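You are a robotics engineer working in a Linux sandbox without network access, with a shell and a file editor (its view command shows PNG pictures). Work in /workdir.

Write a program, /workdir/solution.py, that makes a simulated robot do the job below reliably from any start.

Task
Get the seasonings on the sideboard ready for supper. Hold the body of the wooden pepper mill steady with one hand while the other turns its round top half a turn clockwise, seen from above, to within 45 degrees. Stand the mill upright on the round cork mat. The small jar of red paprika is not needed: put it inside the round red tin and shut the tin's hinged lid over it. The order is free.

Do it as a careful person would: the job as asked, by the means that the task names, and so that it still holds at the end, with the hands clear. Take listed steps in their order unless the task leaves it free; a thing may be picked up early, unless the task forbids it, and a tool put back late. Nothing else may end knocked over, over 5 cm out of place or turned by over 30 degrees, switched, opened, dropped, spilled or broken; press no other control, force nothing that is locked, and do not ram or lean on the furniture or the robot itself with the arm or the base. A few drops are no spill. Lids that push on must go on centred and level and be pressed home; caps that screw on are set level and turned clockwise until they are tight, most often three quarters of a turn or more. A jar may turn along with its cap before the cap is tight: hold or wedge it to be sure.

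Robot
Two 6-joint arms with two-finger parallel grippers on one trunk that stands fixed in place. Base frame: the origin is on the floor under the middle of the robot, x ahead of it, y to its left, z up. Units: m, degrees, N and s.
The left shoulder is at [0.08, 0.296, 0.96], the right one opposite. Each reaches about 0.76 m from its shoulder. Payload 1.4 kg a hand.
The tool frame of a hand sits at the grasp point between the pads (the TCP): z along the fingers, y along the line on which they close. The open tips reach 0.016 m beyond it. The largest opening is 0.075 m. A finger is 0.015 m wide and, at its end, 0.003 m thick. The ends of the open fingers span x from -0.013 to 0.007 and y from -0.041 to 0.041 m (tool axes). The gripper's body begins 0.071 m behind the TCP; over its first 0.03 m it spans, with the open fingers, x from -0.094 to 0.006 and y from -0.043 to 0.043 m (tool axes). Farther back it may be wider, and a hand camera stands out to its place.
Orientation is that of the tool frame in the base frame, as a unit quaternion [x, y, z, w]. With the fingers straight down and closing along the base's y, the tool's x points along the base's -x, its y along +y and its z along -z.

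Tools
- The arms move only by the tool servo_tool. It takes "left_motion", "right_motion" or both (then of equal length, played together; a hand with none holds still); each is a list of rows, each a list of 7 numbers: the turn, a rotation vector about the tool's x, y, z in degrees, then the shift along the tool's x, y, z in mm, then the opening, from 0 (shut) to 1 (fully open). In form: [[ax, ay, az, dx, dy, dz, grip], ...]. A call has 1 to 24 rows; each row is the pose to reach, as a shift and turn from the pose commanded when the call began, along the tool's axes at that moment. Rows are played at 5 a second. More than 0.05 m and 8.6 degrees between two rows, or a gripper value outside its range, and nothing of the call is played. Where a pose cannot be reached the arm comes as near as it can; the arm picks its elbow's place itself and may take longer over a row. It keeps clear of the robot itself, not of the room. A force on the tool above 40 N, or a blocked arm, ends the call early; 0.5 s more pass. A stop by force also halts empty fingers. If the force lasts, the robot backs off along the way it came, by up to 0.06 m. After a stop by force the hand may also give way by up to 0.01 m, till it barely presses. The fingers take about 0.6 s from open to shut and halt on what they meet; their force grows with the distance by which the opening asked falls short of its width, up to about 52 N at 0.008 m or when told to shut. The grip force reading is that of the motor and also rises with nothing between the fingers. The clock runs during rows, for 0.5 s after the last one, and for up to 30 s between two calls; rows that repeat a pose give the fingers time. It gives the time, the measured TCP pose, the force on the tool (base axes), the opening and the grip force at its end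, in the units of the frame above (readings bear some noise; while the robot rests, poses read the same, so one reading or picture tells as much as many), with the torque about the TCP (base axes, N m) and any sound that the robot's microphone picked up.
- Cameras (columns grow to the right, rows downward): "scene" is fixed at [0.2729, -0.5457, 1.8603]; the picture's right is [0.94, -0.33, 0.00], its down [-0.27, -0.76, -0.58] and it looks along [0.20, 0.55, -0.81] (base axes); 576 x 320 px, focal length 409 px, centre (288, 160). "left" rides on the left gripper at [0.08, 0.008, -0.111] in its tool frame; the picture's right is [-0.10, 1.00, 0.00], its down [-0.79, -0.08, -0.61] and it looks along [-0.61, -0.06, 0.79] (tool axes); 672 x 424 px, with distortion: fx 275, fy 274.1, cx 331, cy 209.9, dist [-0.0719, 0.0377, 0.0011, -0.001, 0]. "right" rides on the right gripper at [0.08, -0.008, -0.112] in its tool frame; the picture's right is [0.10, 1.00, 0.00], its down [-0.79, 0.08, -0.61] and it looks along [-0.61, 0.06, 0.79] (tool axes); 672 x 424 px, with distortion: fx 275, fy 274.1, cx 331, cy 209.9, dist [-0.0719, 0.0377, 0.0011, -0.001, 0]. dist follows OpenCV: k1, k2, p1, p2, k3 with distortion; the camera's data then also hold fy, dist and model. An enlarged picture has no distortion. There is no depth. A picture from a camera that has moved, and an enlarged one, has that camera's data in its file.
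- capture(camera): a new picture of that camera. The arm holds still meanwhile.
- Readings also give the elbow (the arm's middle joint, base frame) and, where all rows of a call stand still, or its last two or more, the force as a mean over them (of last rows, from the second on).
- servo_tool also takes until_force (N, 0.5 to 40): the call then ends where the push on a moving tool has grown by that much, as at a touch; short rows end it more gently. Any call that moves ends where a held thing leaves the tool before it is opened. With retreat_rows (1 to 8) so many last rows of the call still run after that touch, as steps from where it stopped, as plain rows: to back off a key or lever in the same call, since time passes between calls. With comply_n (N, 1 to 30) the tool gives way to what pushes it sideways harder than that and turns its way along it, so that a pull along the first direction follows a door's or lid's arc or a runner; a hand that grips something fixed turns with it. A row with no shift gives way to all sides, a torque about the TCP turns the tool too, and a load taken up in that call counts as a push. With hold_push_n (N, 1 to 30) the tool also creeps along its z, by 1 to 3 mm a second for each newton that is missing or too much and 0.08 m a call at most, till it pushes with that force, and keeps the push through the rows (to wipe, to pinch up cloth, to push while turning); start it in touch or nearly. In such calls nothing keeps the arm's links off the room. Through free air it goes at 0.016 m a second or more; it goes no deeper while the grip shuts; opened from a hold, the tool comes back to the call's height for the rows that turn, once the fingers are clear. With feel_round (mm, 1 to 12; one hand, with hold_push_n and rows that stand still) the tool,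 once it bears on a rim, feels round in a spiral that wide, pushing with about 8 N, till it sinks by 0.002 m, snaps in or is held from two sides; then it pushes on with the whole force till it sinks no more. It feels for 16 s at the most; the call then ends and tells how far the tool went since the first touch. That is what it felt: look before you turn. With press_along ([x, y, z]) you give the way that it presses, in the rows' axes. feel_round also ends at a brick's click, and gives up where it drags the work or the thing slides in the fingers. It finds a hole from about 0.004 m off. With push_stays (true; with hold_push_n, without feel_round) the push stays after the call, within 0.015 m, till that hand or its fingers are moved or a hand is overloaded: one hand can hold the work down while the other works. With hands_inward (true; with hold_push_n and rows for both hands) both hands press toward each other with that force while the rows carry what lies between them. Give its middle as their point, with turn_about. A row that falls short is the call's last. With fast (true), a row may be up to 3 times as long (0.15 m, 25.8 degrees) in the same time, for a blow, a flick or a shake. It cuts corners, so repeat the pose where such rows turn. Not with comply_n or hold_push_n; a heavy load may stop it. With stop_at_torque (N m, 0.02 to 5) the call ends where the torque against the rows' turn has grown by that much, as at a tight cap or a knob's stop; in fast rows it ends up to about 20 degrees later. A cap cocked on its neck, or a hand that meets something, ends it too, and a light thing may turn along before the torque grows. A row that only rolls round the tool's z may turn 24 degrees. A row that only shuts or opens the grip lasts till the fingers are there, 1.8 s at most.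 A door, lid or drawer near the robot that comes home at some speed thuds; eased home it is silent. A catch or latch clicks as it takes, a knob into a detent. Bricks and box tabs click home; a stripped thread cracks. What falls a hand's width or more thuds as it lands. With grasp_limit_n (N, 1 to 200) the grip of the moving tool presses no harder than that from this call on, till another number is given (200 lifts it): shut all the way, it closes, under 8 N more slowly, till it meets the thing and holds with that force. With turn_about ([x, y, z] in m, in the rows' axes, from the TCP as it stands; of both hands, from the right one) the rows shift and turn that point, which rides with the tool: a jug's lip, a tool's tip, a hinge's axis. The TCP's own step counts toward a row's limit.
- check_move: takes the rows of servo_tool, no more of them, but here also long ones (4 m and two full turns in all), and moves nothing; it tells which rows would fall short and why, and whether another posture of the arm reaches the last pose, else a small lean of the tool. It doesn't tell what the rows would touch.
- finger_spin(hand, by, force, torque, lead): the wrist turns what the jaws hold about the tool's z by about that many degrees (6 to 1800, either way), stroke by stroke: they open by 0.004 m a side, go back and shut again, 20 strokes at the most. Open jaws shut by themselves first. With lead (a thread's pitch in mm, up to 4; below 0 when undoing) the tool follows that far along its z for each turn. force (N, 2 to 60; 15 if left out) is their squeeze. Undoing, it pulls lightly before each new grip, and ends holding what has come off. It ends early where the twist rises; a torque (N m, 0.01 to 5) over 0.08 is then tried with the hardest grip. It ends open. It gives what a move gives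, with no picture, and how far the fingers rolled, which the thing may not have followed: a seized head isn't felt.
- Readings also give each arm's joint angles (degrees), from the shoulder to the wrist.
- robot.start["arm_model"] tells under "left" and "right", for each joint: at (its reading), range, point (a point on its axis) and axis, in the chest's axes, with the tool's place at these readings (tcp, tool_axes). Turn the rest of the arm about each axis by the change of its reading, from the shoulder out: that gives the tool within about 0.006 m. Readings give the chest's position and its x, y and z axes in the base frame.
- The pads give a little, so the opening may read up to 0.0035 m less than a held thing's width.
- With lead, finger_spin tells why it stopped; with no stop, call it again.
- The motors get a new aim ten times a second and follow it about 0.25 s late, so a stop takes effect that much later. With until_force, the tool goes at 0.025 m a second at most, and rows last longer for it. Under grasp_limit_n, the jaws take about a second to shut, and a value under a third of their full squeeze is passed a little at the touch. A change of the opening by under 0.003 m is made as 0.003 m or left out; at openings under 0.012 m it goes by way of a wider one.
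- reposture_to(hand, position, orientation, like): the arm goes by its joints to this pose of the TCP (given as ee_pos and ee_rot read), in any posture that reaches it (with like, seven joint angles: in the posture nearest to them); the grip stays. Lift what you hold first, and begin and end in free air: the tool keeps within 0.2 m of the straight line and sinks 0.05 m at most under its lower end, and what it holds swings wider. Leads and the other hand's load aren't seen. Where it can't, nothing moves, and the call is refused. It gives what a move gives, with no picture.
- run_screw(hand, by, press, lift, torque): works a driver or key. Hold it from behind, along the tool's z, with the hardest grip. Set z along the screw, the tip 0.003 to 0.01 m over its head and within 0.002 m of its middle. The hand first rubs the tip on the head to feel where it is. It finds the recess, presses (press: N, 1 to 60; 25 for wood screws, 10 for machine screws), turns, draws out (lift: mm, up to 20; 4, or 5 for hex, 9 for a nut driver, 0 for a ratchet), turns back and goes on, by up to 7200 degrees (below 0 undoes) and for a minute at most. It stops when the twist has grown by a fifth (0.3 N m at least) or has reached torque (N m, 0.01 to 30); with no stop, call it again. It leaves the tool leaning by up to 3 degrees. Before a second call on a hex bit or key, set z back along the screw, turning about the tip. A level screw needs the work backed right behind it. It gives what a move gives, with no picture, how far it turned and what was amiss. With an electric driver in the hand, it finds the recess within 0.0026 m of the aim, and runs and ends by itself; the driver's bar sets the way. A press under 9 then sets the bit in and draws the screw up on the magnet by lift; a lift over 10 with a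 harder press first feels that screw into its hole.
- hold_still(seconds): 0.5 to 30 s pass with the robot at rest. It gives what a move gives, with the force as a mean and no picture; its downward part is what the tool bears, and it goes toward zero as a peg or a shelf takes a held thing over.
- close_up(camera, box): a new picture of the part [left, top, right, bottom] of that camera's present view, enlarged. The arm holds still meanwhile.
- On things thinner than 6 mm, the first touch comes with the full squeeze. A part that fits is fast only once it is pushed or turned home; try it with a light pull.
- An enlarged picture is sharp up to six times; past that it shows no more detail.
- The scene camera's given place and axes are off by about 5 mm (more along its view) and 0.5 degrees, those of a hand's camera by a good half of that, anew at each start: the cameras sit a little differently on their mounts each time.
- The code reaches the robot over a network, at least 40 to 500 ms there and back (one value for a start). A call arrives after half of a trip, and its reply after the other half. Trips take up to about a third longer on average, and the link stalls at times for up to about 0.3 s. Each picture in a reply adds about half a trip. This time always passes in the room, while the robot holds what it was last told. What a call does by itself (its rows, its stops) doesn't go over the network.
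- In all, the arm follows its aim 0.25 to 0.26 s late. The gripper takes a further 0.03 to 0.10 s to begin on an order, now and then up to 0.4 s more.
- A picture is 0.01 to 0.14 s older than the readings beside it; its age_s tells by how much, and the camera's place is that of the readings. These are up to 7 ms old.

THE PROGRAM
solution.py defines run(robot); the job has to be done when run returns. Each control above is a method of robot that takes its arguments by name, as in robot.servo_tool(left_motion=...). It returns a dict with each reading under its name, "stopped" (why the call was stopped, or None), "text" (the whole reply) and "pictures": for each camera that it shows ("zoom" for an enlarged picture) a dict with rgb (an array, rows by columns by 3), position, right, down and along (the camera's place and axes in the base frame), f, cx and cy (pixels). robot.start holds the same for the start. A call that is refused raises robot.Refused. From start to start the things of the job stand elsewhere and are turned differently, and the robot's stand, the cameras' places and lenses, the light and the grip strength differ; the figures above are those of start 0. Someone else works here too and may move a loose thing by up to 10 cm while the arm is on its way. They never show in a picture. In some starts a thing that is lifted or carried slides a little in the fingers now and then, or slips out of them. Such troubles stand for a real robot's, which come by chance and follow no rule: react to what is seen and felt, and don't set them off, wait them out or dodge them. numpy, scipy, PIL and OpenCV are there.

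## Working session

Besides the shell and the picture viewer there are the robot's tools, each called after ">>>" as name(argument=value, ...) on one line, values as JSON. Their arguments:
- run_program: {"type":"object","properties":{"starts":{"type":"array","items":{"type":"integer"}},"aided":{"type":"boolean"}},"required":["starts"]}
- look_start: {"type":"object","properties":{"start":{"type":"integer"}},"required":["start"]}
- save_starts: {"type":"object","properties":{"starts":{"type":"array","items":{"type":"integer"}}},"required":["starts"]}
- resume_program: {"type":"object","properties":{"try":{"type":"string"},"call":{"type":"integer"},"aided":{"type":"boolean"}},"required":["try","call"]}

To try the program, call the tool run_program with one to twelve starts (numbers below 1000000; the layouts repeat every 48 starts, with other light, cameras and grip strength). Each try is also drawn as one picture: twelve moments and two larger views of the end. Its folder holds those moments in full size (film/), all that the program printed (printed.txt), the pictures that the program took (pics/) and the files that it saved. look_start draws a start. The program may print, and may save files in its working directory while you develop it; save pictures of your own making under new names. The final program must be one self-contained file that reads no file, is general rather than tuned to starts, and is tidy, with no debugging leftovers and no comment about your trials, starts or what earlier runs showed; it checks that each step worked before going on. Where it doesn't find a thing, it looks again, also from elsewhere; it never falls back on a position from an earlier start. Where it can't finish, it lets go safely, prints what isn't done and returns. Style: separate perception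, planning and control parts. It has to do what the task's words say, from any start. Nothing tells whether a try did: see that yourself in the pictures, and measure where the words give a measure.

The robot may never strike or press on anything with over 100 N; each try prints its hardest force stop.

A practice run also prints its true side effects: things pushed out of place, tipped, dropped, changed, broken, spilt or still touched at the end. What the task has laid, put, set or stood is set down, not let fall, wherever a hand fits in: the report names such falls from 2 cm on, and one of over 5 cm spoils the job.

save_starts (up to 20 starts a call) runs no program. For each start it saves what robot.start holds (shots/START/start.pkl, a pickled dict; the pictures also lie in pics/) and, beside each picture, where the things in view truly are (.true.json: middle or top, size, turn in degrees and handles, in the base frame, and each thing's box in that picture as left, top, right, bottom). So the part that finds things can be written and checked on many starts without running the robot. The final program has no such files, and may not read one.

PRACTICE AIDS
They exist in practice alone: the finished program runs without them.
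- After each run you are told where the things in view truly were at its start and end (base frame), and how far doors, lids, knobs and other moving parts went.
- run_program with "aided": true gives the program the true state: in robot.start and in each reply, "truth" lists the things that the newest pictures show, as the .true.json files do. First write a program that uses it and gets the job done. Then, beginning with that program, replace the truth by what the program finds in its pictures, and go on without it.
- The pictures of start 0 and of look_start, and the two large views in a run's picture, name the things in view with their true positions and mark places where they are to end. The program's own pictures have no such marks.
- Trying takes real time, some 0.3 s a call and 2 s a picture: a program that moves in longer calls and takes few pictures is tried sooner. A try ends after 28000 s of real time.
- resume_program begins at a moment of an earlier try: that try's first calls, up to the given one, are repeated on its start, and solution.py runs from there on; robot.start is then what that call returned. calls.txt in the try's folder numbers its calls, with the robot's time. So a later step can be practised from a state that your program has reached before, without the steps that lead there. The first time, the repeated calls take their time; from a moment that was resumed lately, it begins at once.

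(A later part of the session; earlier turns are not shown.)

View /workdir/dev/sheet2.png

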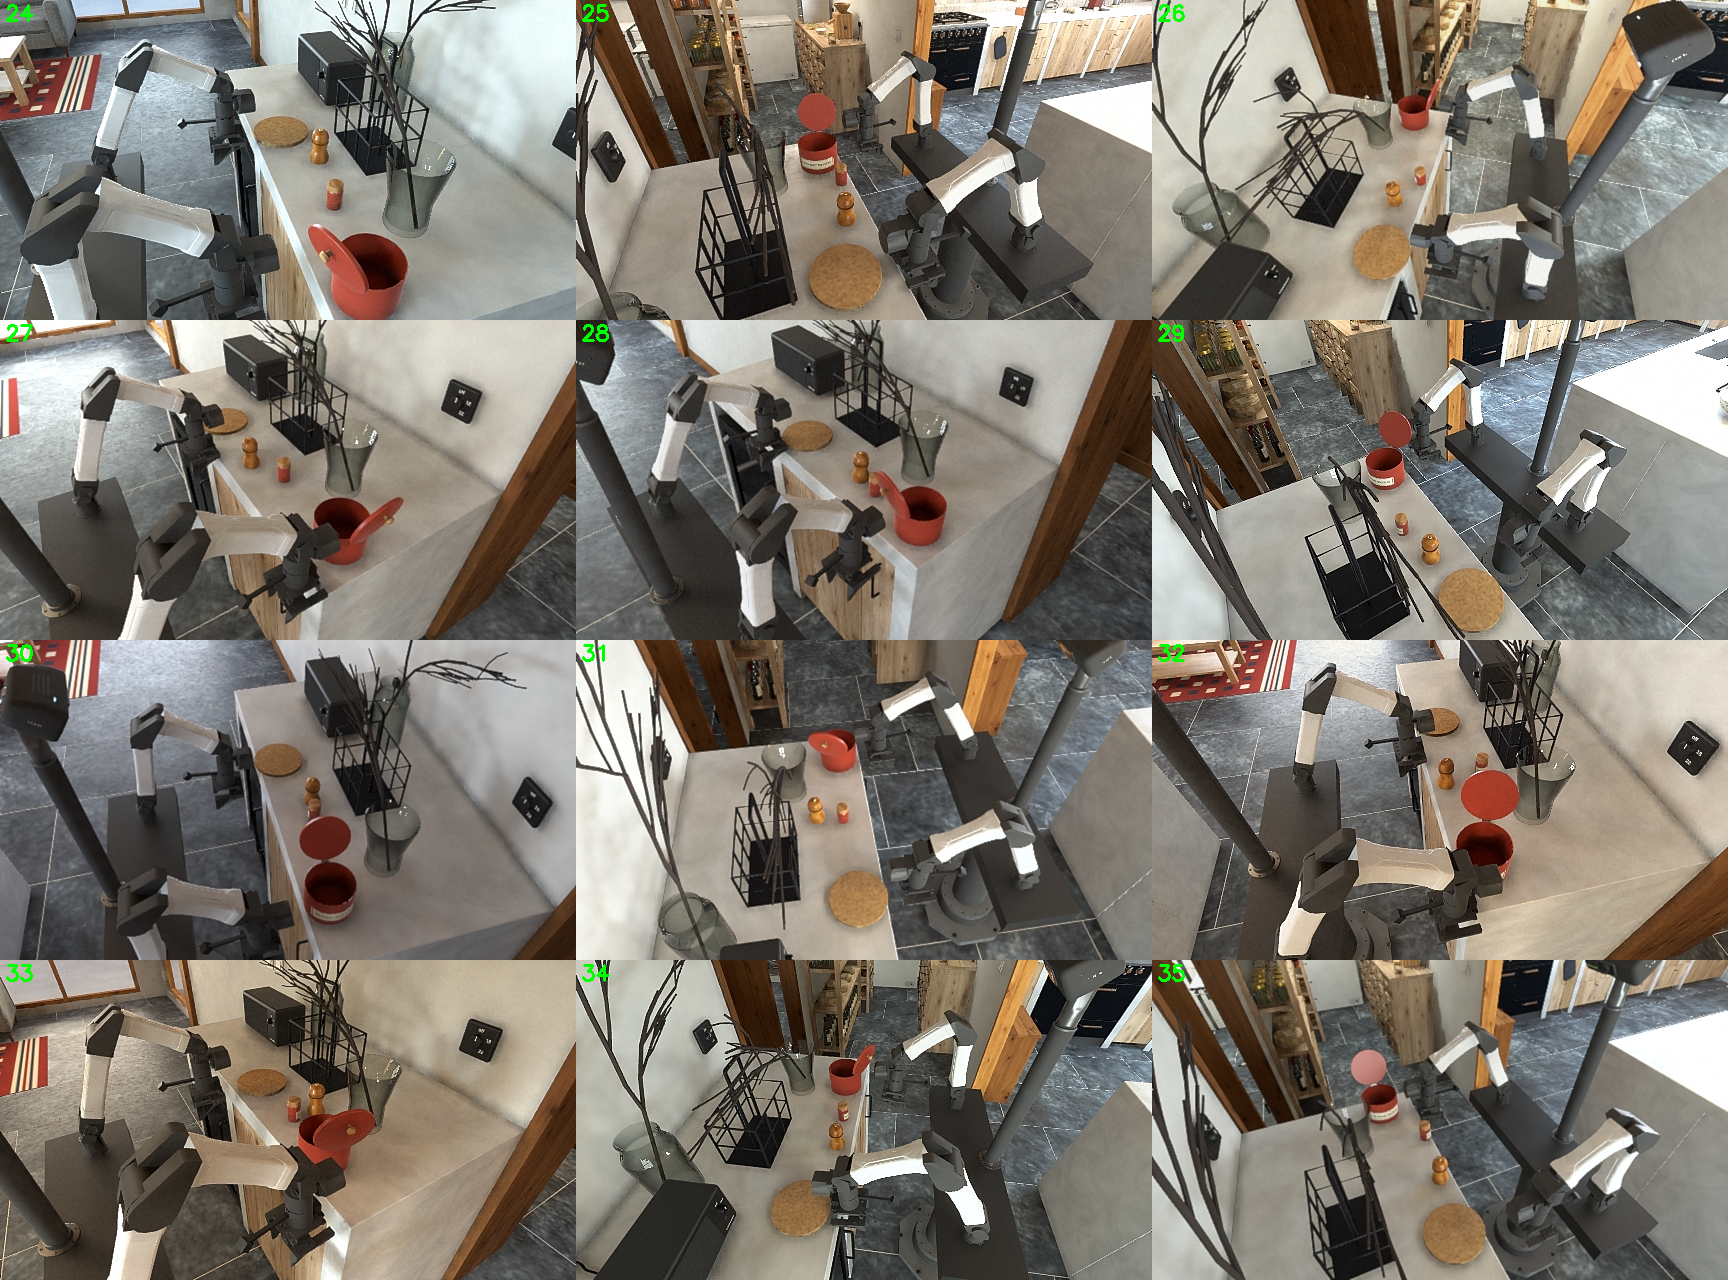

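View /workdir/dev/sheet3.png

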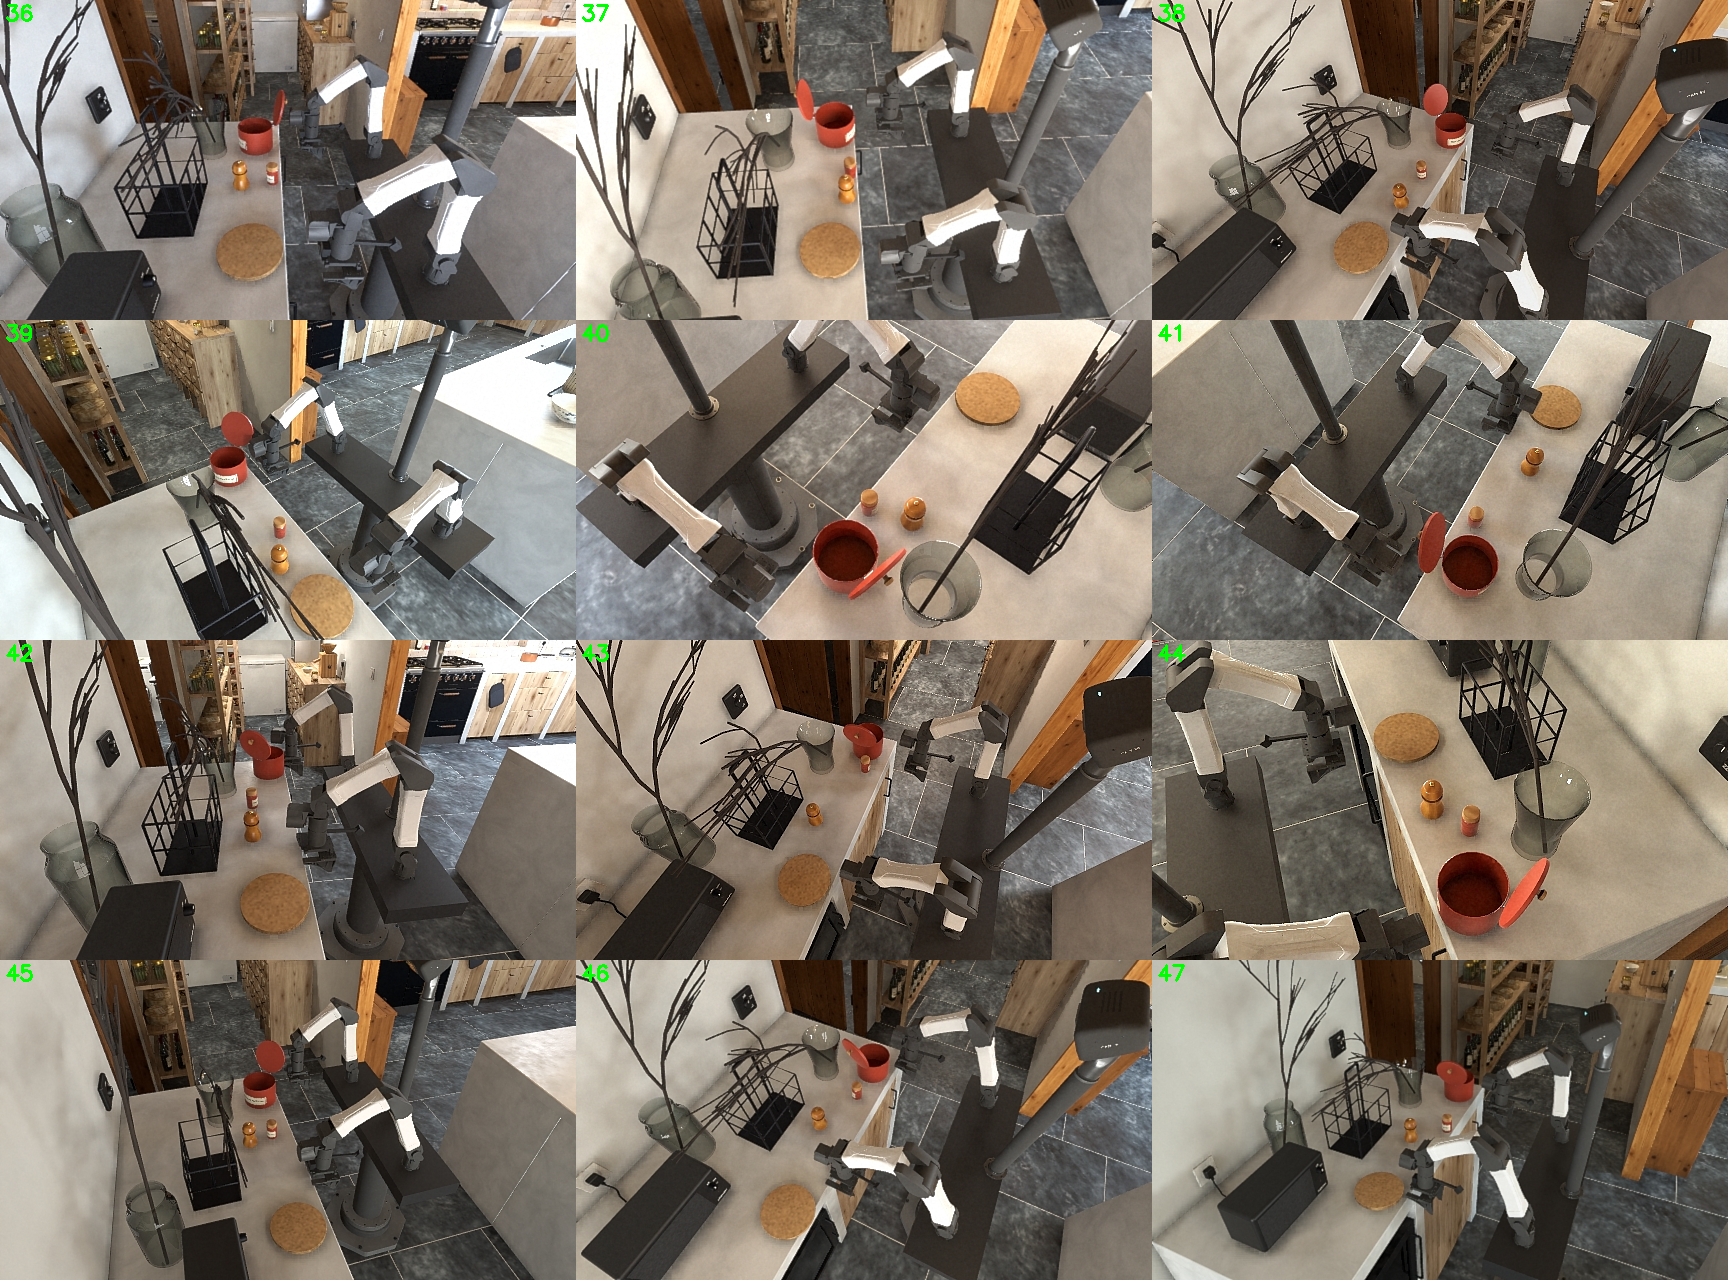

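```bash
cd /workdir; cat > dev/tab2.py <<'E'
import pickle,json,numpy as np
for i in range(48):
    s=pickle.load(open(f'shots/{i}/start.pkl','rb'))
    T={}
    for c in ['left','right','scene']:
        for t in json.load(open(f'shots/{i}/pics/000_{c}.true.json'))['things']: T[t['name']]=t
    p=s['pictures']['scene']
    o=[(n[:6],t['centre'],t.get('yaw'),t.get('size') if i<6 else '') for n,t in T.items() if any(k in n for k in ['vase','carrier','cooler'])]
    print(i,np.round(p['position'],2),p['f'],np.round(s['left_ee_pos'],2),np.round(s['right_ee_pos'],2),o)
E
python3 dev/tab2.py
```

```text
0 [ 0.27 -0.55  1.86] 409.1 [0.3  0.24 0.89] [ 0.29 -0.38  0.88] [('wine c', [0.415, 0.457, 0.812], None, None), ('wire b', [0.72, 0.175, 1.104], -90.0, [0.244, 0.164, 0.348])]
1 [0.72 1.3  1.79] 418.4 [0.4  0.3  0.89] [ 0.31 -0.3   0.88] [('wine c', [0.515, 0.507, 0.812], None, None)]
2 [0.75 0.74 2.08] 439.6 [0.31 0.3  0.89] [ 0.4  -0.3   0.89] [('flared', [0.75, -0.14, 1.03], -90.0, [0.15, 0.143, 0.201])]
3 [-0.13  0.98  1.86] 405.4 [0.4  0.3  0.89] [ 0.31 -0.3   0.88] [('wine c', [0.515, 0.407, 0.812], None, None)]
4 [0.69 0.75 1.78] 277.2 [0.31 0.3  0.89] [ 0.31 -0.3   0.88] [('wine c', [0.515, 0.557, 0.812], None, None)]
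5 [0.45 0.65 1.9 ] 263.0 [0.3  0.25 0.89] [ 0.29 -0.38  0.88] [('wine c', [0.415, 0.457, 0.812], None, None), ('wire b', [0.72, 0.175, 1.104], -90.0, [0.244, 0.164, 0.348]), ('flared', [0.65, -0.14, 1.03], -90.0, [0.15, 0.143, 0.201])]
6 [ 0.49 -0.65  1.72] 333.5 [0.39 0.3  0.89] [ 0.31 -0.3   0.88] [('wine c', [0.515, 0.457, 0.812], None, '')]
7 [ 0.18 -0.64  1.65] 313.8 [0.4  0.3  0.89] [ 0.31 -0.3   0.88] [('wine c', [0.565, 0.507, 0.812], None, '')]
8 [0.46 0.61 1.81] 279.4 [0.4  0.3  0.89] [ 0.38 -0.41  0.89] [('wine c', [0.515, 0.457, 0.812], None, '')]
9 [0.78 0.59 1.88] 330.8 [0.31 0.3  0.89] [ 0.31 -0.3   0.88] []
10 [0.1  0.52 1.86] 312.6 [0.4  0.3  0.89] [ 0.31 -0.3   0.88] [('wine c', [0.515, 0.557, 0.812], None, ''), ('wire b', [0.82, 0.275, 1.104], -90.0, '')]
11 [ 1.02 -0.13  1.92] 402.3 [0.39 0.3  0.89] [ 0.31 -0.3   0.88] [('wine c', [0.565, 0.507, 0.812], None, '')]
12 [-0.27  0.74  1.92] 439.6 [0.31 0.3  0.89] [ 0.4  -0.3   0.89] [('wine c', [0.515, 0.557, 0.812], None, '')]
13 [-0.03  0.64  1.61] 331.3 [0.4  0.3  0.89] [ 0.4  -0.3   0.89] [('wine c', [0.565, 0.457, 0.812], None, ''), ('flared', [0.8, -0.14, 1.03], -90.0, '')]
14 [0.1  0.63 1.67] 333.0 [0.4  0.3  0.89] [ 0.4  -0.3   0.88] [('flared', [0.8, -0.14, 1.03], -90.0, '')]
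15 [0.79 0.81 1.75] 277.9 [0.4  0.3  0.89] [ 0.31 -0.3   0.88] [('wine c', [0.515, 0.507, 0.812], None, '')]
16 [ 0.88 -0.29  1.89] 439.6 [0.4  0.3  0.89] [ 0.4  -0.3   0.89] [('wine c', [0.515, 0.507, 0.812], None, ''), ('flared', [0.75, -0.09, 1.03], -90.0, '')]
17 [0.78 1.06 1.85] 410.7 [0.3  0.25 0.88] [ 0.29 -0.38  0.88] [('wine c', [0.415, 0.457, 0.812], None, ''), ('flared', [0.65, -0.14, 1.03], -90.0, ''), ('wire b', [0.72, 0.175, 1.104], -90.0, '')]
18 [0.16 0.57 1.9 ] 274.3 [0.4  0.3  0.88] [ 0.3  -0.3   0.88] [('wine c', [0.515, 0.557, 0.812], None, ''), ('wire b', [0.82, 0.275, 1.104], -90.0, '')]
19 [-0.22  0.71  2.05] 439.6 [0.4  0.3  0.89] [ 0.4  -0.3   0.89] [('wine c', [0.515, 0.507, 0.812], None, ''), ('flared', [0.75, -0.09, 1.03], -90.0, '')]
20 [-0.03 -0.68  2.01] 439.6 [0.4  0.3  0.89] [ 0.4  -0.3   0.89] [('wine c', [0.515, 0.507, 0.812], None, ''), ('flared', [0.75, -0.09, 1.03], -90.0, ''), ('wire b', [0.82, 0.225, 1.104], -90.0, '')]
21 [-0.02  0.55  1.82] 334.3 [0.4  0.3  0.89] [ 0.31 -0.3   0.88] [('wine c', [0.515, 0.457, 0.812], None, '')]
22 [0.82 1.37 2.09] 439.6 [0.24 0.46 1.03] [ 0.29 -0.38  0.88] [('wine c', [0.415, 0.457, 0.812], None, ''), ('flared', [0.65, -0.14, 1.03], -90.0, '')]
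23 [0.56 0.89 1.61] 287.4 [0.4  0.3  0.89] [ 0.3  -0.3   0.88] [('wine c', [0.515, 0.457, 0.812], None, '')]
24 [ 0.32 -0.78  1.63] 400.5 [0.4  0.3  0.89] [ 0.31 -0.3   0.88] []
25 [0.74 0.72 1.59] 300.8 [0.4  0.3  0.89] [ 0.31 -0.3   0.88] [('wine c', [0.515, 0.457, 0.812], None, '')]
26 [0.28 0.63 1.79] 270.7 [0.31 0.3  0.89] [ 0.39 -0.3   0.89] [('flared', [0.75, -0.14, 1.03], -90.0, '')]
27 [ 0.19 -0.68  1.65] 348.3 [0.4  0.3  0.89] [ 0.4  -0.3   0.89] [('wine c', [0.515, 0.507, 0.812], None, ''), ('flared', [0.75, -0.09, 1.03], -90.0, '')]
28 [-0.08 -0.86  1.86] 439.6 [0.4  0.3  0.89] [ 0.31 -0.3   0.88] [('wine c', [0.515, 0.457, 0.812], None, '')]
29 [0.85 0.64 1.76] 303.1 [0.3  0.3  0.89] [ 0.31 -0.3   0.88] []
30 [ 0.29 -0.83  2.02] 439.6 [0.31 0.3  0.89] [ 0.3  -0.3   0.88] []
31 [0.67 0.83 2.07] 398.3 [0.39 0.3  0.89] [ 0.4  -0.3   0.88] [('flared', [0.8, -0.14, 1.03], -90.0, '')]
32 [ 0.35 -0.62  1.7 ] 334.2 [0.4  0.3  0.89] [ 0.4  -0.3   0.89] [('wine c', [0.515, 0.557, 0.812], None, ''), ('wire b', [0.82, 0.275, 1.104], -90.0, '')]
33 [ 0.2  -0.66  1.56] 326.5 [0.39 0.3  0.89] [ 0.39 -0.3   0.88] [('wine c', [0.565, 0.507, 0.812], None, '')]
34 [0.36 0.7  1.73] 279.9 [0.4  0.3  0.89] [ 0.3  -0.25  0.88] [('wine c', [0.515, 0.357, 0.812], None, '')]
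35 [0.75 0.59 1.75] 295.8 [0.3  0.3  0.89] [ 0.4  -0.3   0.88] [('flared', [0.75, -0.19, 1.03], -90.0, '')]
36 [0.5  0.74 1.58] 290.3 [0.3  0.3  0.89] [ 0.31 -0.3   0.88] [('wine c', [0.515, 0.357, 0.812], None, '')]
37 [0.52 0.82 2.06] 415.5 [0.31 0.3  0.88] [ 0.3  -0.3   0.88] []
38 [0.22 0.64 1.81] 275.4 [0.4  0.3  0.89] [ 0.3  -0.3   0.88] [('wine c', [0.565, 0.457, 0.812], None, '')]
39 [0.92 0.53 1.76] 291.7 [0.4  0.3  0.89] [ 0.4  -0.3   0.89] [('flared', [0.8, -0.19, 1.03], -90.0, '')]
40 [ 0.81 -0.34  1.92] 439.6 [0.4  0.3  0.89] [ 0.4  -0.3   0.88] [('wine c', [0.565, 0.507, 0.812], None, '')]
41 [ 0.61 -0.43  1.9 ] 356.1 [0.4  0.3  0.89] [ 0.3  -0.3   0.88] [('wine c', [0.515, 0.457, 0.812], None, '')]
42 [0.5  0.9  1.58] 295.3 [0.3  0.24 0.89] [ 0.29 -0.38  0.88] [('wine c', [0.415, 0.457, 0.812], None, ''), ('flared', [0.65, -0.14, 1.03], -90.0, ''), ('wire b', [0.72, 0.175, 1.104], -90.0, '')]
43 [0.29 0.54 1.87] 269.4 [0.31 0.3  0.89] [ 0.31 -0.3   0.88] []
44 [ 0.35 -0.55  1.81] 439.6 [0.31 0.3  0.89] [ 0.3  -0.3   0.88] []
45 [0.79 1.12 1.98] 376.5 [0.4  0.3  0.89] [ 0.31 -0.3   0.88] [('wine c', [0.515, 0.507, 0.812], None, '')]
46 [0.21 0.62 1.92] 291.4 [0.4  0.3  0.89] [ 0.4  -0.3   0.89] [('wine c', [0.515, 0.507, 0.812], None, ''), ('flared', [0.75, -0.09, 1.03], -90.0, ''), ('wire b', [0.82, 0.225, 1.104], -90.0, '')]
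47 [-0.07  1.29  2.1 ] 439.6 [0.39 0.3  0.89] [ 0.31 -0.3   0.88] []
```

```bash
cd /workdir; cat > dev/geo.py <<'E'
import pickle,numpy as np
from scipy.spatial.transform import Rotation as Rot
np.set_printoptions(precision=4,suppress=True,linewidth=200)
for i in [0,1,22,34]:
  s=pickle.load(open(f'shots/{i}/start.pkl','rb'))
  for h in ['left','right']:
    m=s['arm_model'][h]
    at=np.radians(m['at']);ax=np.array(m['axis']);pt=np.array(m['point'])
    # to reference posture
    q=np.radians([0,0,0,90,0,90,0])
    R=np.eye(3);t=np.zeros(3);P=[];A=[]
    for k in range(7):
        P.append(R@pt[k]+t);A.append(R@ax[k])
        if k==2: continue
        r=Rot.from_rotvec(ax[k]/np.linalg.norm(ax[k])*(q[k]-at[k])).as_matrix()
        t=R@(pt[k]-r@pt[k])+t;R=R@r
    print(i,h,'tcp',R@m['tcp']+t,(R@np.array(m['tool_axes']).T).round(3).tolist())
    if i==0: print(np.array(P));print(np.array(A))
E
python3 dev/geo.py
cat > solution.py <<'E'
import numpy as np, pickle, cv2, os, sys
def run(robot):
    s=robot.start
    print(os.getcwd(), sys.version, [a for a in dir(robot) if not a.startswith('_')])
    cam=s['pictures']['scene']
    def px(p):
        d=np.array(p)-cam['position']; z=d@cam['along']
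        return cam['cx']+cam['f']*(d@cam['right'])/z, cam['cy']+cam['f']*(d@cam['down'])/z, cam['f']/z
    print(s['truth'])
    T={t['name']:t for t in s['truth']}
    for n,r in [('pepper mill',0.09),('paprika jar',0.09),('empty biscuits caddy',0.2)]:
        u,v,k=px(np.array(T[n]['centre'])+[0,0,0.02]); r*=k
        o=robot.close_up(camera='scene',box=[int(u-r),int(v-r),int(u+r),int(v+r)])
        print({k:(v if k!='rgb' else v.shape) for k,v in o['pictures']['zoom'].items()})
    print(o['text'])
    for h in ['left','right']:
        u,v,k=px(np.array(s[h+'_ee_pos'])+[0.02,0,0.12]); r=0.18*k
        o=robot.close_up(camera='scene',box=[int(u-r),int(v-r),int(u+r),int(v+r)])
    o=robot.check_move(left_motion=[[0,0,0,0,0,-200,1],[0,0,0,-400,0,-200,1]])
    print(o)
    o=robot.servo_tool(left_motion=[[0,0,0,0,0,-20*k,1] for k in range(1,11)])
    print(o['text']); print(o.keys(), o['pictures'].keys())
    o=robot.hold_still(seconds=1)
    print(o['text'])
    o=robot.capture(camera='left'); print(o['text'],o.keys())
E
```

```text
0 left tcp [0.5653 0.3    0.2801] [[-0.0, 0.0, 1.0], [-0.0, 1.0, -0.0], [-1.0, -0.0, -0.0]]
[[ 0.06    0.3    -0.0409]
 [ 0.08    0.3    -0.    ]
 [ 0.08    0.3    -0.    ]
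 [ 0.08    0.3     0.264 ]
 [ 0.325   0.3     0.324 ]
 [ 0.399   0.3     0.3636]
 [ 0.4343  0.3     0.324 ]]
[[ 0.      0.     -1.    ]
 [ 0.0001  1.      0.    ]
 [ 0.      0.      0.    ]
 [ 0.0001  1.     -0.    ]
 [ 0.0001  1.     -0.    ]
 [ 0.     -0.      1.    ]
 [-1.      0.      0.    ]]
0 right tcp [ 0.5653 -0.3     0.28  ] [[0.0, 0.0, 1.0], [-0.0, 1.0, -0.0], [-1.0, 0.0, -0.0]]
[[ 0.06   -0.3    -0.0409]
 [ 0.08   -0.3     0.    ]
 [ 0.08   -0.3     0.    ]
 [ 0.08   -0.2999  0.264 ]
 [ 0.325  -0.3     0.324 ]
 [ 0.399  -0.3     0.3635]
 [ 0.4342 -0.3     0.324 ]]
[[ 0.      0.      1.    ]
 [ 0.      1.      0.    ]
 [ 0.      0.      0.    ]
 [ 0.      1.      0.    ]
 [ 0.      1.      0.    ]
 [ 0.0001  0.     -1.    ]
 [ 1.     -0.0001 -0.    ]]
1 left tcp [0.5653 0.2999 0.2801] [[0.0, -0.0, 1.0], [-0.0, 1.0, 0.0], [-1.0, -0.0, 0.0]]
1 right tcp [ 0.5652 -0.3     0.28  ] [[0.0, 0.0, 1.0], [-0.0, 1.0, -0.0], [-1.0, -0.0, 0.0]]
22 left tcp [0.5654 0.3    0.28  ] [[-0.0, 0.0, 1.0], [-0.0, 1.0, -0.0], [-1.0, -0.0, -0.0]]
22 right tcp [ 0.5653 -0.3     0.28  ] [[0.0, 0.0, 1.0], [0.0, 1.0, 0.0], [-1.0, 0.0, 0.0]]
34 left tcp [0.5654 0.3    0.2799] [[-0.0, 0.0, 1.0], [0.0, 1.0, -0.0], [-1.0, -0.0, -0.0]]
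34 right tcp [ 0.5652 -0.3     0.2801] [[0.0, 0.0, 1.0], [0.0, 1.0, -0.0], [-1.0, 0.0, 0.0]]
```

>>> run_program(starts=[4], aided=true)

```text
start 4: the program ran to its end; ended at 5 s after 9 calls; force stops 0; side effects: none; picture: runs/005_start4/film.png
truly, at the start (base frame, m): pepper mill middle [0.539, 0.126, 0.963], turned -116.0 degrees; pepper mill top middle [0.539, 0.126, 1.013], turned to 0.0 degrees (shut 0.0, open 360.0); cork trivet middle [0.563, 0.41, 0.937], turned -106.0 degrees; paprika jar middle [0.629, -0.015, 0.967], turned -76.0 degrees; empty biscuits caddy middle [0.55, -0.183, 0.98], turned 133.0 degrees; empty biscuits caddy lid middle [0.479, -0.249, 1.101], turned to 105.0 degrees (shut 0.0, open 105.0); wine cooler dial middle [0.515, 0.557, 0.812], turned to 70.0 degrees (shut 0.0, open 140.0)
truly, at the end (base frame, m): pepper mill middle [0.539, 0.126, 0.963], turned -116.0 degrees; pepper mill top middle [0.539, 0.126, 1.013], turned to 0.0 degrees (shut 0.0, open 360.0); cork trivet middle [0.563, 0.41, 0.937], turned -106.0 degrees; paprika jar middle [0.629, -0.015, 0.967], turned -76.0 degrees; empty biscuits caddy middle [0.55, -0.183, 0.98], turned 133.0 degrees; empty biscuits caddy lid middle [0.479, -0.249, 1.101], turned to 105.0 degrees (shut 0.0, open 105.0); wine cooler dial middle [0.515, 0.557, 0.812], turned to 70.0 degrees (shut 0.0, open 140.0)
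truly, parts that move: pepper mill top turns from 0 (shut) to 360 (open) degrees: 0 at the start, 0 to 0 on the way, 0 at the end; empty biscuits caddy lid turns from 0 (shut) to 105 (open) degrees: 105 at the start, 105 to 105 on the way, 105 at the end; wine cooler dial turns from 0 (shut) to 140 (open) degrees: 70 at the start, 70 to 70 on the way, 70 at the end
, -0.233, 1.031], 'now': 105.0, 'shut_open': [0.0, 105.0]}, {'name': 'wine cooler dial', 'centre': [0.515, 0.557, 0.812], 'handles': [[0.511, 0.557, 0.812]], 'moves': 'turns', 'axis': [1.0, 0.0, 0.0], 'pivot': [0.525, 0.557, 0.812], 'now': 70.0, 'shut_open': [0.0, 140.0]}], 'pictures': {}}
clock: 3.4
left_ee_pos: [0.3048, 0.3014, 1.0341]
left_ee_rot: [-0.001, 1.0, 0.003, 0.003]
left_ft_force: [-0.4, 1.2, -0.1]
left_moment: [0.03, 0.04, -0.02]
left_width: 0.075
left_finger_force: 0.0
left_joint angles: [0.0, 4.5, 0.0, 87.5, 87.7, 90.4, 0.0]
left_elbow: [0.101, 0.2999, 1.223]
left hand out of reach, approached as far as the arm can: row 8 (row 8: joint 4 at its end (1 is at the shoulder); short by 0.012 m and 0.0 degrees)
right_ee_pos: [0.3066, -0.2997, 0.8847]
right_ee_rot: [-0.001, 1.0, 0.004, 0.002]
right_ft_force: [0.3, -0.4, 0.2]
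right_moment: [0.02, 0.01, 0.0]
right_width: 0.075
right_finger_force: 0.1
right_joint angles: [-0.3, 7.9, 0.0, 118.3, 53.5, 89.5, -0.3]
right_elbow: [0.1168, -0.2999, 1.2209]
left joints allow a turn about the tool's z of: [120.0, -120.0]
chest position: [-0.0, 0.0001, 0.96]
chest axes: [[1.0, 0.0, 0.0], [0.0, 1.0, 0.0], [0.0, 0.0, 1.0]]
dict_keys(['stopped', 'text', 'clock', 'left_ee_pos', 'left_ee_rot', 'left_ft_force', 'left_moment', 'left_width', 'left_finger_force', 'left_joint angles', 'left_elbow', 'left hand out of reach, approached as far as the arm can', 'right_ee_pos', 'right_ee_rot', 'right_ft_force', 'right_moment', 'right_width', 'right_finger_force', 'right_joint angles', 'right_elbow', "left joints allow a turn about the tool's z of", 'chest position', 'chest axes', 'truth', 'pictures']) dict_keys([])
clock: 5.1
left_ee_pos: [0.305, 0.3013, 1.0341]
left_ee_rot: [-0.001, 1.0, 0.003, 0.003]
left_ft_force: [-0.8, 1.4, -0.2]
left_mean force: [-0.8, 0.93, -0.69]
left_moment: [-0.03, -0.01, 0.01]
left_width: 0.075
left_finger_force: 0.1
left_joint angles: [0.0, 4.5, 0.0, 87.5, 87.7, 90.4, 0.0]
left_elbow: [0.101, 0.2999, 1.223]
right_ee_pos: [0.3066, -0.2997, 0.8847]
right_ee_rot: [-0.001, 1.0, 0.004, 0.002]
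right_ft_force: [0.2, 0.2, 0.2]
right_mean force: [0.14, -0.14, 0.33]
right_moment: [-0.01, 0.04, 0.03]
right_width: 0.075
right_finger_force: 0.0
right_joint angles: [-0.3, 7.9, 0.0, 118.3, 53.5, 89.5, -0.3]
right_elbow: [0.1168, -0.2999, 1.2209]
chest position: [-0.0, 0.0001, 0.96]
chest axes: [[1.0, 0.0, 0.0], [0.0, 1.0, 0.0], [0.0, 0.0, 1.0]]
taken dict_keys(['stopped', 'text', 'taken', 'truth', 'pictures'])
```

```bash
cd /workdir; ls -R runs/005_start4 | head -40; cat runs/005_start4/calls.txt; cut -c1-500 runs/005_start4/printed.txt | head -14; python3 -c "
import cv2,glob,numpy as np
f=sorted(glob.glob('runs/005_start4/pics/*zoom*.png'));print(f)
ims=[cv2.imread(x) for x in f];print([i.shape for i in ims])
ims=[cv2.resize(i,(500,500)) for i in ims]+[np.zeros((500,500,3),np.uint8)]
cv2.imwrite('dev/v.png',np.vstack([np.hstack(ims[:3]),np.hstack(ims[3:6])]))"
```

```text
runs/005_start4:
calls.txt
film
film.png
pics
printed.txt
solution.py

runs/005_start4/film:
00_0s.png
01_0s.png
02_0s.png
03_5s.png
04_5s.png
05_5s.png
06_5s.png
07_5s.png
08_5s.png
09_5s.png
10_5s.png
11_5s.png

runs/005_start4/pics:
000_left.json
000_left.png
000_right.json
000_right.png
000_scene.json
000_scene.png
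001_zoom.json
001_zoom.png
002_zoom.json
002_zoom.png
003_zoom.json
003_zoom.png
004_zoom.json
004_zoom.png
005_zoom.json
005_zoom.png
010_left.json
1 0.1 s close_up
2 0.4 s close_up
3 0.6 s close_up
4 0.8 s close_up
5 1.0 s close_up
6 1.2 s check_move
7 3.4 s servo_tool
8 5.1 s hold_still
9 5.2 s capture
/workdir/runs/005_start4 3.13.15 (main, Aug  5 2026, 12:25:43) [GCC 15.3.0] ['Refused', 'start']
[{'name': 'pepper mill', 'centre': [0.539, 0.126, 0.963], 'size': [0.052, 0.052, 0.066], 'yaw': -116.0, 'tilt': 0, 'foot_top_z': [0.93, 0.996]}, {'name': 'pepper mill top', 'centre': [0.539, 0.126, 1.013], 'handles': [[0.539, 0.126, 1.015]], 'moves': 'turns', 'axis': [0.0, 0.0, -1.0], 'pivot': [0.539, 0.126, 1.0], 'now': 0.0, 'shut_open': [0.0, 360.0]}, {'name': 'cork trivet', 'centre': [0.563, 0.41, 0.937], 'size': [0.18, 0.18, 0.014], 'yaw': -106.0, 'tilt': 0, 'foot_top_z': [0.93, 0.944]}, {'n
{'position': array([0.689 , 0.7478, 1.7813]), 'right': array([-0.9537,  0.3009,  0.    ]), 'down': array([ 0.2171,  0.688 , -0.6925]), 'along': array([-0.2084, -0.6604, -0.7214]), 'f': 1810.0, 'cx': 369.6, 'cy': 0.0, 'age_s': 0.053, 'rgb': (320, 576, 3)}
{'position': array([0.689 , 0.7478, 1.7813]), 'right': array([-0.9537,  0.3009,  0.    ]), 'down': array([ 0.2171,  0.688 , -0.6925]), 'along': array([-0.2084, -0.6604, -0.7214]), 'f': 1928.1, 'cx': 594.1, 'cy': 139.1, 'age_s': 0.041, 'rgb': (320, 576, 3)}
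{'position': array([0.689 , 0.7478, 1.7813]), 'right': array([-0.9537,  0.3009,  0.    ]), 'down': array([ 0.2171,  0.688 , -0.6925]), 'along': array([-0.2084, -0.6604, -0.7214]), 'f': 964.0, 'cx': 406.3, 'cy': 264.3, 'age_s': 0.051, 'rgb': (320, 576, 3)}
3.48 times; it has an f, cx and cy of its own
{'stopped': None, 'text': 'left hand would fall short: row 1, 2 (row 1: joint 4 at its end (1 is at the shoulder); short by 0.051 m and 0.0 degrees; no clear posture reaches the last pose from here)', 'left hand would fall short': 'row 1, 2 (row 1: joint 4 at its end (1 is at the shoulder); short by 0.051 m and 0.0 degrees; no clear posture reaches the last pose from here)', 'truth': [{'name': 'pepper mill', 'centre': [0.539, 0.126, 0.963], 'size': [0.052, 0.052, 0.066], 'yaw': -116.0, 'tilt': 0
clock: 3.4
left_ee_pos: [0.3048, 0.3014, 1.0341]
left_ee_rot: [-0.001, 1.0, 0.003, 0.003]
left_ft_force: [-0.4, 1.2, -0.1]
left_moment: [0.03, 0.04, -0.02]
left_width: 0.075
left_finger_force: 0.0
['runs/005_start4/pics/001_zoom.png', 'runs/005_start4/pics/002_zoom.png', 'runs/005_start4/pics/003_zoom.png', 'runs/005_start4/pics/004_zoom.png', 'runs/005_start4/pics/005_zoom.png']
[(320, 576, 3), (320, 576, 3), (320, 576, 3), (320, 576, 3), (320, 576, 3)]
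```

View /workdir/dev/v.png

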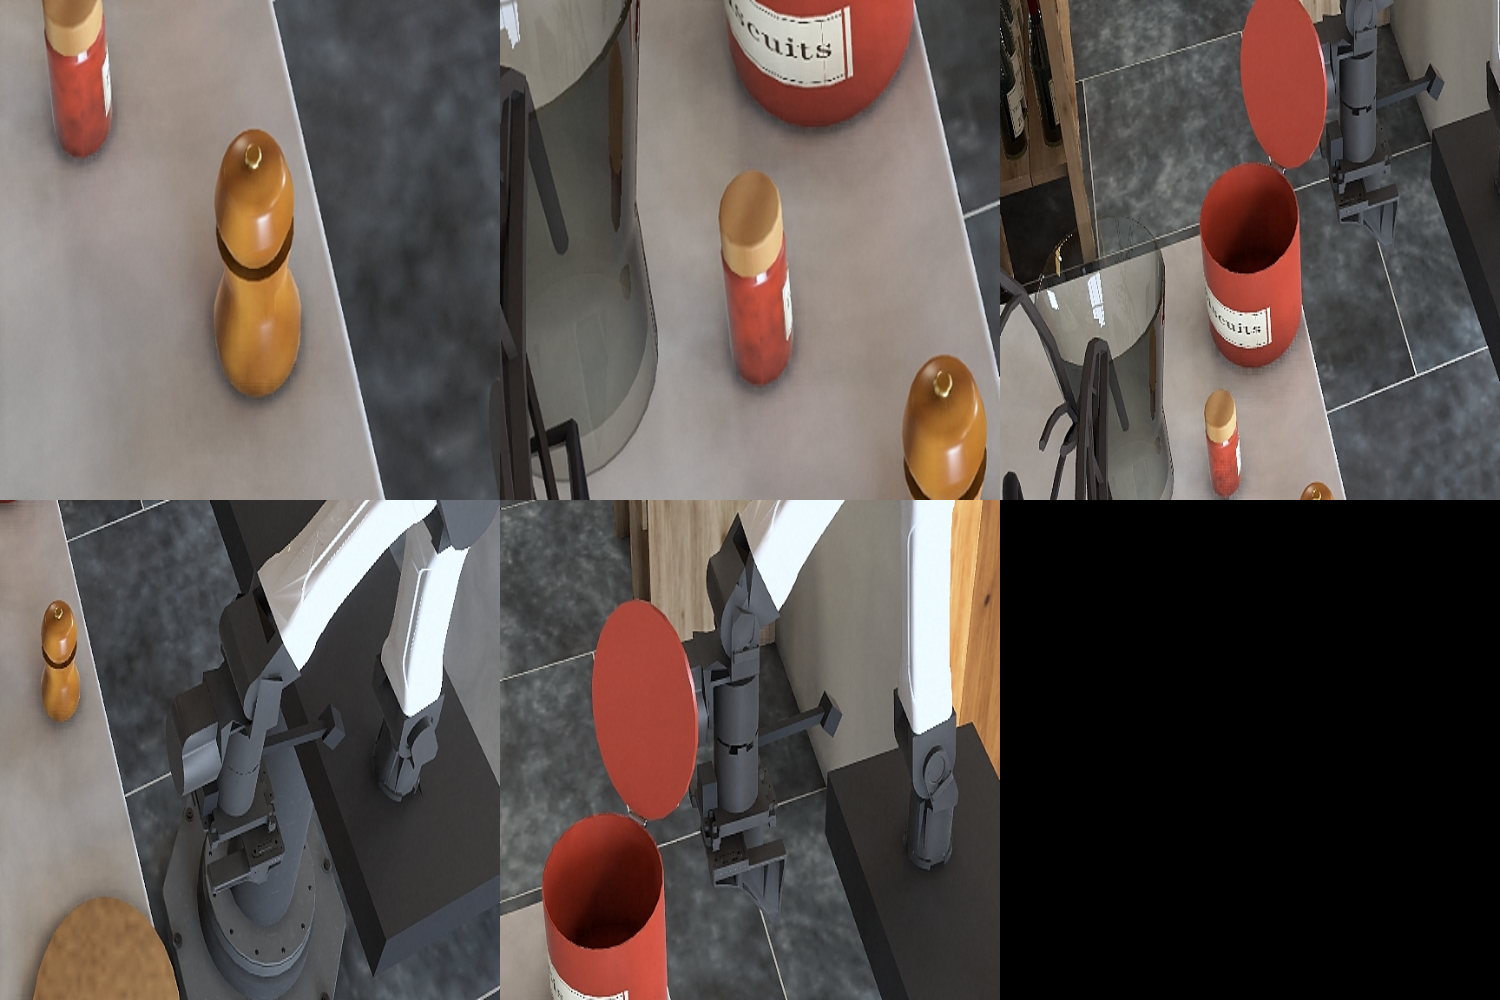

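```bash
cd /workdir; cat > dev/lib0.py <<'E'
import numpy as np, pickle, cv2
from scipy.spatial.transform import Rotation as Rot
def pose(p,R):
    T=np.eye(4);T[:3,:3]=R;T[:3,3]=p;return T
def reading(o,h): return pose(o[h+'_ee_pos'],Rot.from_quat(o[h+'_ee_rot']).as_matrix())
def orient(az,pitch,roll=0):
    R0=np.array([[0,0,1],[0,1,0],[-1,0,0.]])
    return Rot.from_euler('ZYX',[az,pitch,roll],degrees=True).as_matrix()@R0
class H:
    def __init__(s,robot,h):
        s.r=robot;s.h=h;s.C=reading(robot.start,h);s.g=1.;s.o=robot.start
    def go(s,T,g=None,step=0.03,astep=6,**kw):
        if g is not None: s.g=g
        D=np.linalg.inv(s.C)@T; rv=Rot.from_matrix(D[:3,:3]).as_rotvec(degrees=True)
        n=max(1,int(np.ceil(max(np.linalg.norm(D[:3,3])/step,np.linalg.norm(rv)/astep))))
        P=[s.C@pose(D[:3,3]*k/n,Rot.from_rotvec(rv*k/n,degrees=True).as_matrix()) for k in range(1,n+1)]
        return s.path(P,**kw)
    def path(s,P,**kw):
        for i in range(0,len(P),24):
            rows=[]
            for Q in P[i:i+24]:
                D=np.linalg.inv(s.C)@Q
                rows.append([*map(float,Rot.from_matrix(D[:3,:3]).as_rotvec(degrees=True)),*map(float,D[:3,3]*1000),s.g])
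            s.o=o=s.r.servo_tool(**{s.h+'_motion':rows},**kw); s.C=Q
            M=reading(o,s.h); 
            print(s.h,'t',o['clock'],'tgt',Q[:3,3].round(3),'err mm',((M[:3,3]-Q[:3,3])*1000).round(1),'deg',Rot.from_matrix(M[:3,:3]@Q[:3,:3].T).as_rotvec(degrees=True).round(1),'F',o[s.h+'_ft_force'],'w',o[s.h+'_width'],o['stopped'],[(k,v) for k,v in o.items() if 'reach' in k or 'sound' in k or 'clear' in k])
            if o['stopped']: s.C=M; break
        return o
def zoom(robot,cam,p,r):
    d=np.array(p)-cam['position']; z=d@cam['along']
    u,v,k=cam['cx']+cam['f']*(d@cam['right'])/z, cam['cy']+cam['f']*(d@cam['down'])/z, cam['f']/z
    r*=k
    return robot.close_up(camera='scene',box=[float(u-r*1.8),float(v-r),float(u+r*1.8),float(v+r)])
E
cat > solution.py <<'E'
import sys; sys.path.insert(0,'/workdir/dev')
from lib0 import *
def run(robot):
    s=robot.start; cam=s['pictures']['scene']
    L=H(robot,'left'); rec=[]
    L.go(pose([0.3,0.3,1.0],orient(0,90)))
    p=np.array([0.42,0.25,1.2])
    v=p-cam['position']; v/=np.linalg.norm(v)
    z=np.cross(v,[0,0,1.]); z/=np.linalg.norm(z); z*=np.sign(z[0])
    y=-v; x=np.cross(y,z)
    R=np.c_[x,y,z]; print(R)
    L.go(pose(p,orient(0,20)))
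    for roll,g in [(0,1),(0,0),(90,1),(90,0.55),(90,0),(-90,1)]:
        Rr=R@Rot.from_euler('z',roll,degrees=True).as_matrix()
        o=L.go(pose(p,Rr),g=g)
        o=robot.hold_still(seconds=1)
        z=zoom(robot,cam,p-0.11*R[:,2]-0.02*Rr[:,0],0.125)
        c=robot.capture(camera='left')
        rec.append((o,z['pictures']['zoom'],c['pictures']['left']))
    pickle.dump(rec,open('rec.pkl','wb'))
E
```

```text
(no output)
```

>>> run_program(starts=[36], aided=true)

```text
start 36: the program ran to its end; ended at 44 s after 27 calls; force stops 0; side effects: none; picture: runs/006_start36/film.png
truly, at the start (base frame, m): pepper mill middle [0.621, -0.025, 0.963], turned -52.0 degrees; pepper mill top middle [0.621, -0.025, 1.013], turned to -0.0 degrees (shut 0.0, open 360.0); cork trivet middle [0.576, 0.252, 0.937], turned 19.0 degrees; paprika jar middle [0.512, -0.041, 0.967], turned 134.0 degrees; empty biscuits caddy middle [0.578, -0.278, 0.98], turned 95.0 degrees; empty biscuits caddy lid middle [0.481, -0.286, 1.101], turned to 105.0 degrees (shut 0.0, open 105.0); wine cooler dial middle [0.515, 0.357, 0.812], turned to 70.0 degrees (shut 0.0, open 140.0)
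truly, at the end (base frame, m): pepper mill middle [0.621, -0.025, 0.963], turned -52.0 degrees; pepper mill top middle [0.621, -0.025, 1.013], turned to -0.0 degrees (shut 0.0, open 360.0); cork trivet middle [0.576, 0.252, 0.937], turned 19.0 degrees; paprika jar middle [0.512, -0.041, 0.967], turned 134.0 degrees; empty biscuits caddy middle [0.578, -0.278, 0.98], turned 95.0 degrees; empty biscuits caddy lid middle [0.481, -0.286, 1.101], turned to 105.0 degrees (shut 0.0, open 105.0); bunch of twigs middle [0.768, 0.069, 1.172], turned -89.0 degrees; radio volume dial middle [0.765, 0.402, 1.045], turned to 0.0 degrees (shut 0.0, open 140.0)
truly, parts that move: pepper mill top turns from 0 (shut) to 360 (open) degrees: -0 at the start, -0 to -0 on the way, -0 at the end; empty biscuits caddy lid turns from 0 (shut) to 105 (open) degrees: 105 at the start, 105 to 105 on the way, 105 at the end; wine cooler dial turns from 0 (shut) to 140 (open) degrees: 70 at the start, 70 to 70 on the way, 70 at the end; radio volume dial turns from 0 (shut) to 140 (open) degrees: 0 at the start, 0 to 0 on the way, 0 at the end
left t 1.7 tgt [0.3 0.3 1. ] err mm [-0.6  0.8 -3.4] deg [ 0.3  0.7 -0.2] F [-3.3, 0.5, -3.7] w 0.075 None []
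[[ 0.09869035  0.12867887  0.98676338]
 [ 0.60051803  0.78299429 -0.16216669]
 [-0.79349752  0.60857349 -0.        ]]
left t 5.2 tgt [0.42 0.25 1.2 ] err mm [ 0.8 -0.9 -0.6] deg [-0.5  0.4 -0.1] F [2.1, 0.0, 3.4] w 0.075 None []
left t 7.8 tgt [0.42 0.25 1.2 ] err mm [ 0.5 -0.4 -0.3] deg [-0.2  0.3  0.4] F [2.2, -2.4, 4.5] w 0.075 None []
left t 12.7 tgt [0.42 0.25 1.2 ] err mm [ 0.4 -0.4 -0.4] deg [-0.1  0.2  0.3] F [0.4, -0.3, 0.6] w 0.0 None []
left t 19.8 tgt [0.42 0.25 1.2 ] err mm [ 1.3 -0.8 -0.6] deg [-9.7  2.1  0.2] F [1.6, -1.5, 2.1] w 0.075 None [('left hand out of reach, approached as far as the arm can', 'row 14 (row 14: joint 6 at its end (1 is at the shoulder); short by 0.0 m and 4.0 degrees)')]
left t 24.5 tgt [0.42 0.25 1.2 ] err mm [ 1.1 -1.1 -0.4] deg [-9.6  1.9  0.2] F [1.3, -0.2, 1.5] w 0.041 None []
left t 29.2 tgt [0.42 0.25 1.2 ] err mm [ 1.2 -0.6 -0.4] deg [-9.7  1.9  0.2] F [2.1, -1.3, 1.1] w 0.0 None []
left t 38.2 tgt [0.42 0.25 1.2 ] err mm [-0.6  0.   2.5] deg [-9.4  1.6  0.5] F [-0.5, -1.9, 1.5] w 0.075 None []
left t 40.4 tgt [0.42 0.25 1.2 ] err mm [ 0.6 -0.4  0.1] deg [-9.5  1.9  0.1] F [1.3, -1.5, 1.7] w 0.075 None []
```

```bash
cd /workdir; cat > dev/g1.py <<'E'
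import sys; sys.path.insert(0,'dev')
from lib0 import *
rec=pickle.load(open('runs/006_start36/rec.pkl','rb'))
ims=[]
for o,z,c in rec:
    T=reading(o,'left'); im=cv2.resize(z['rgb'][:,:,::-1],None,fx=1.5,fy=1.5,interpolation=cv2.INTER_CUBIC)
    im=(255*(im/255.)**0.6).astype(np.uint8)
    def px(p):
        d=T[:3,:3]@p+T[:3,3]-z['position']; k=d@z['along']
        return int(1.5*(z['cx']+z['f']*(d@z['right'])/k)), int(1.5*(z['cy']+z['f']*(d@z['down'])/k))
    side=abs(T[:3,1]@z['along'])>0.7
    for a in np.arange(-0.12,0.101,0.02):
        for b in np.arange(-0.26,0.021,0.02):
            p=np.array([a,0,b]) if side else np.array([-0.044,a,b])
            cv2.circle(im,px(p),3 if abs(a)<1e-6 or abs(b)<1e-6 else 1,(0,255,0),-1)
    ims.append(im)
cv2.imwrite('dev/v.png',np.vstack([np.hstack([ims[0],ims[2]]),np.hstack([ims[3],ims[5]])]))
cv2.imwrite('dev/v2.png',np.hstack([rec[k][2]['rgb'][:,:,::-1] for k in (0,1)]))
E
python3 dev/g1.py
```

```text
(no output)
```

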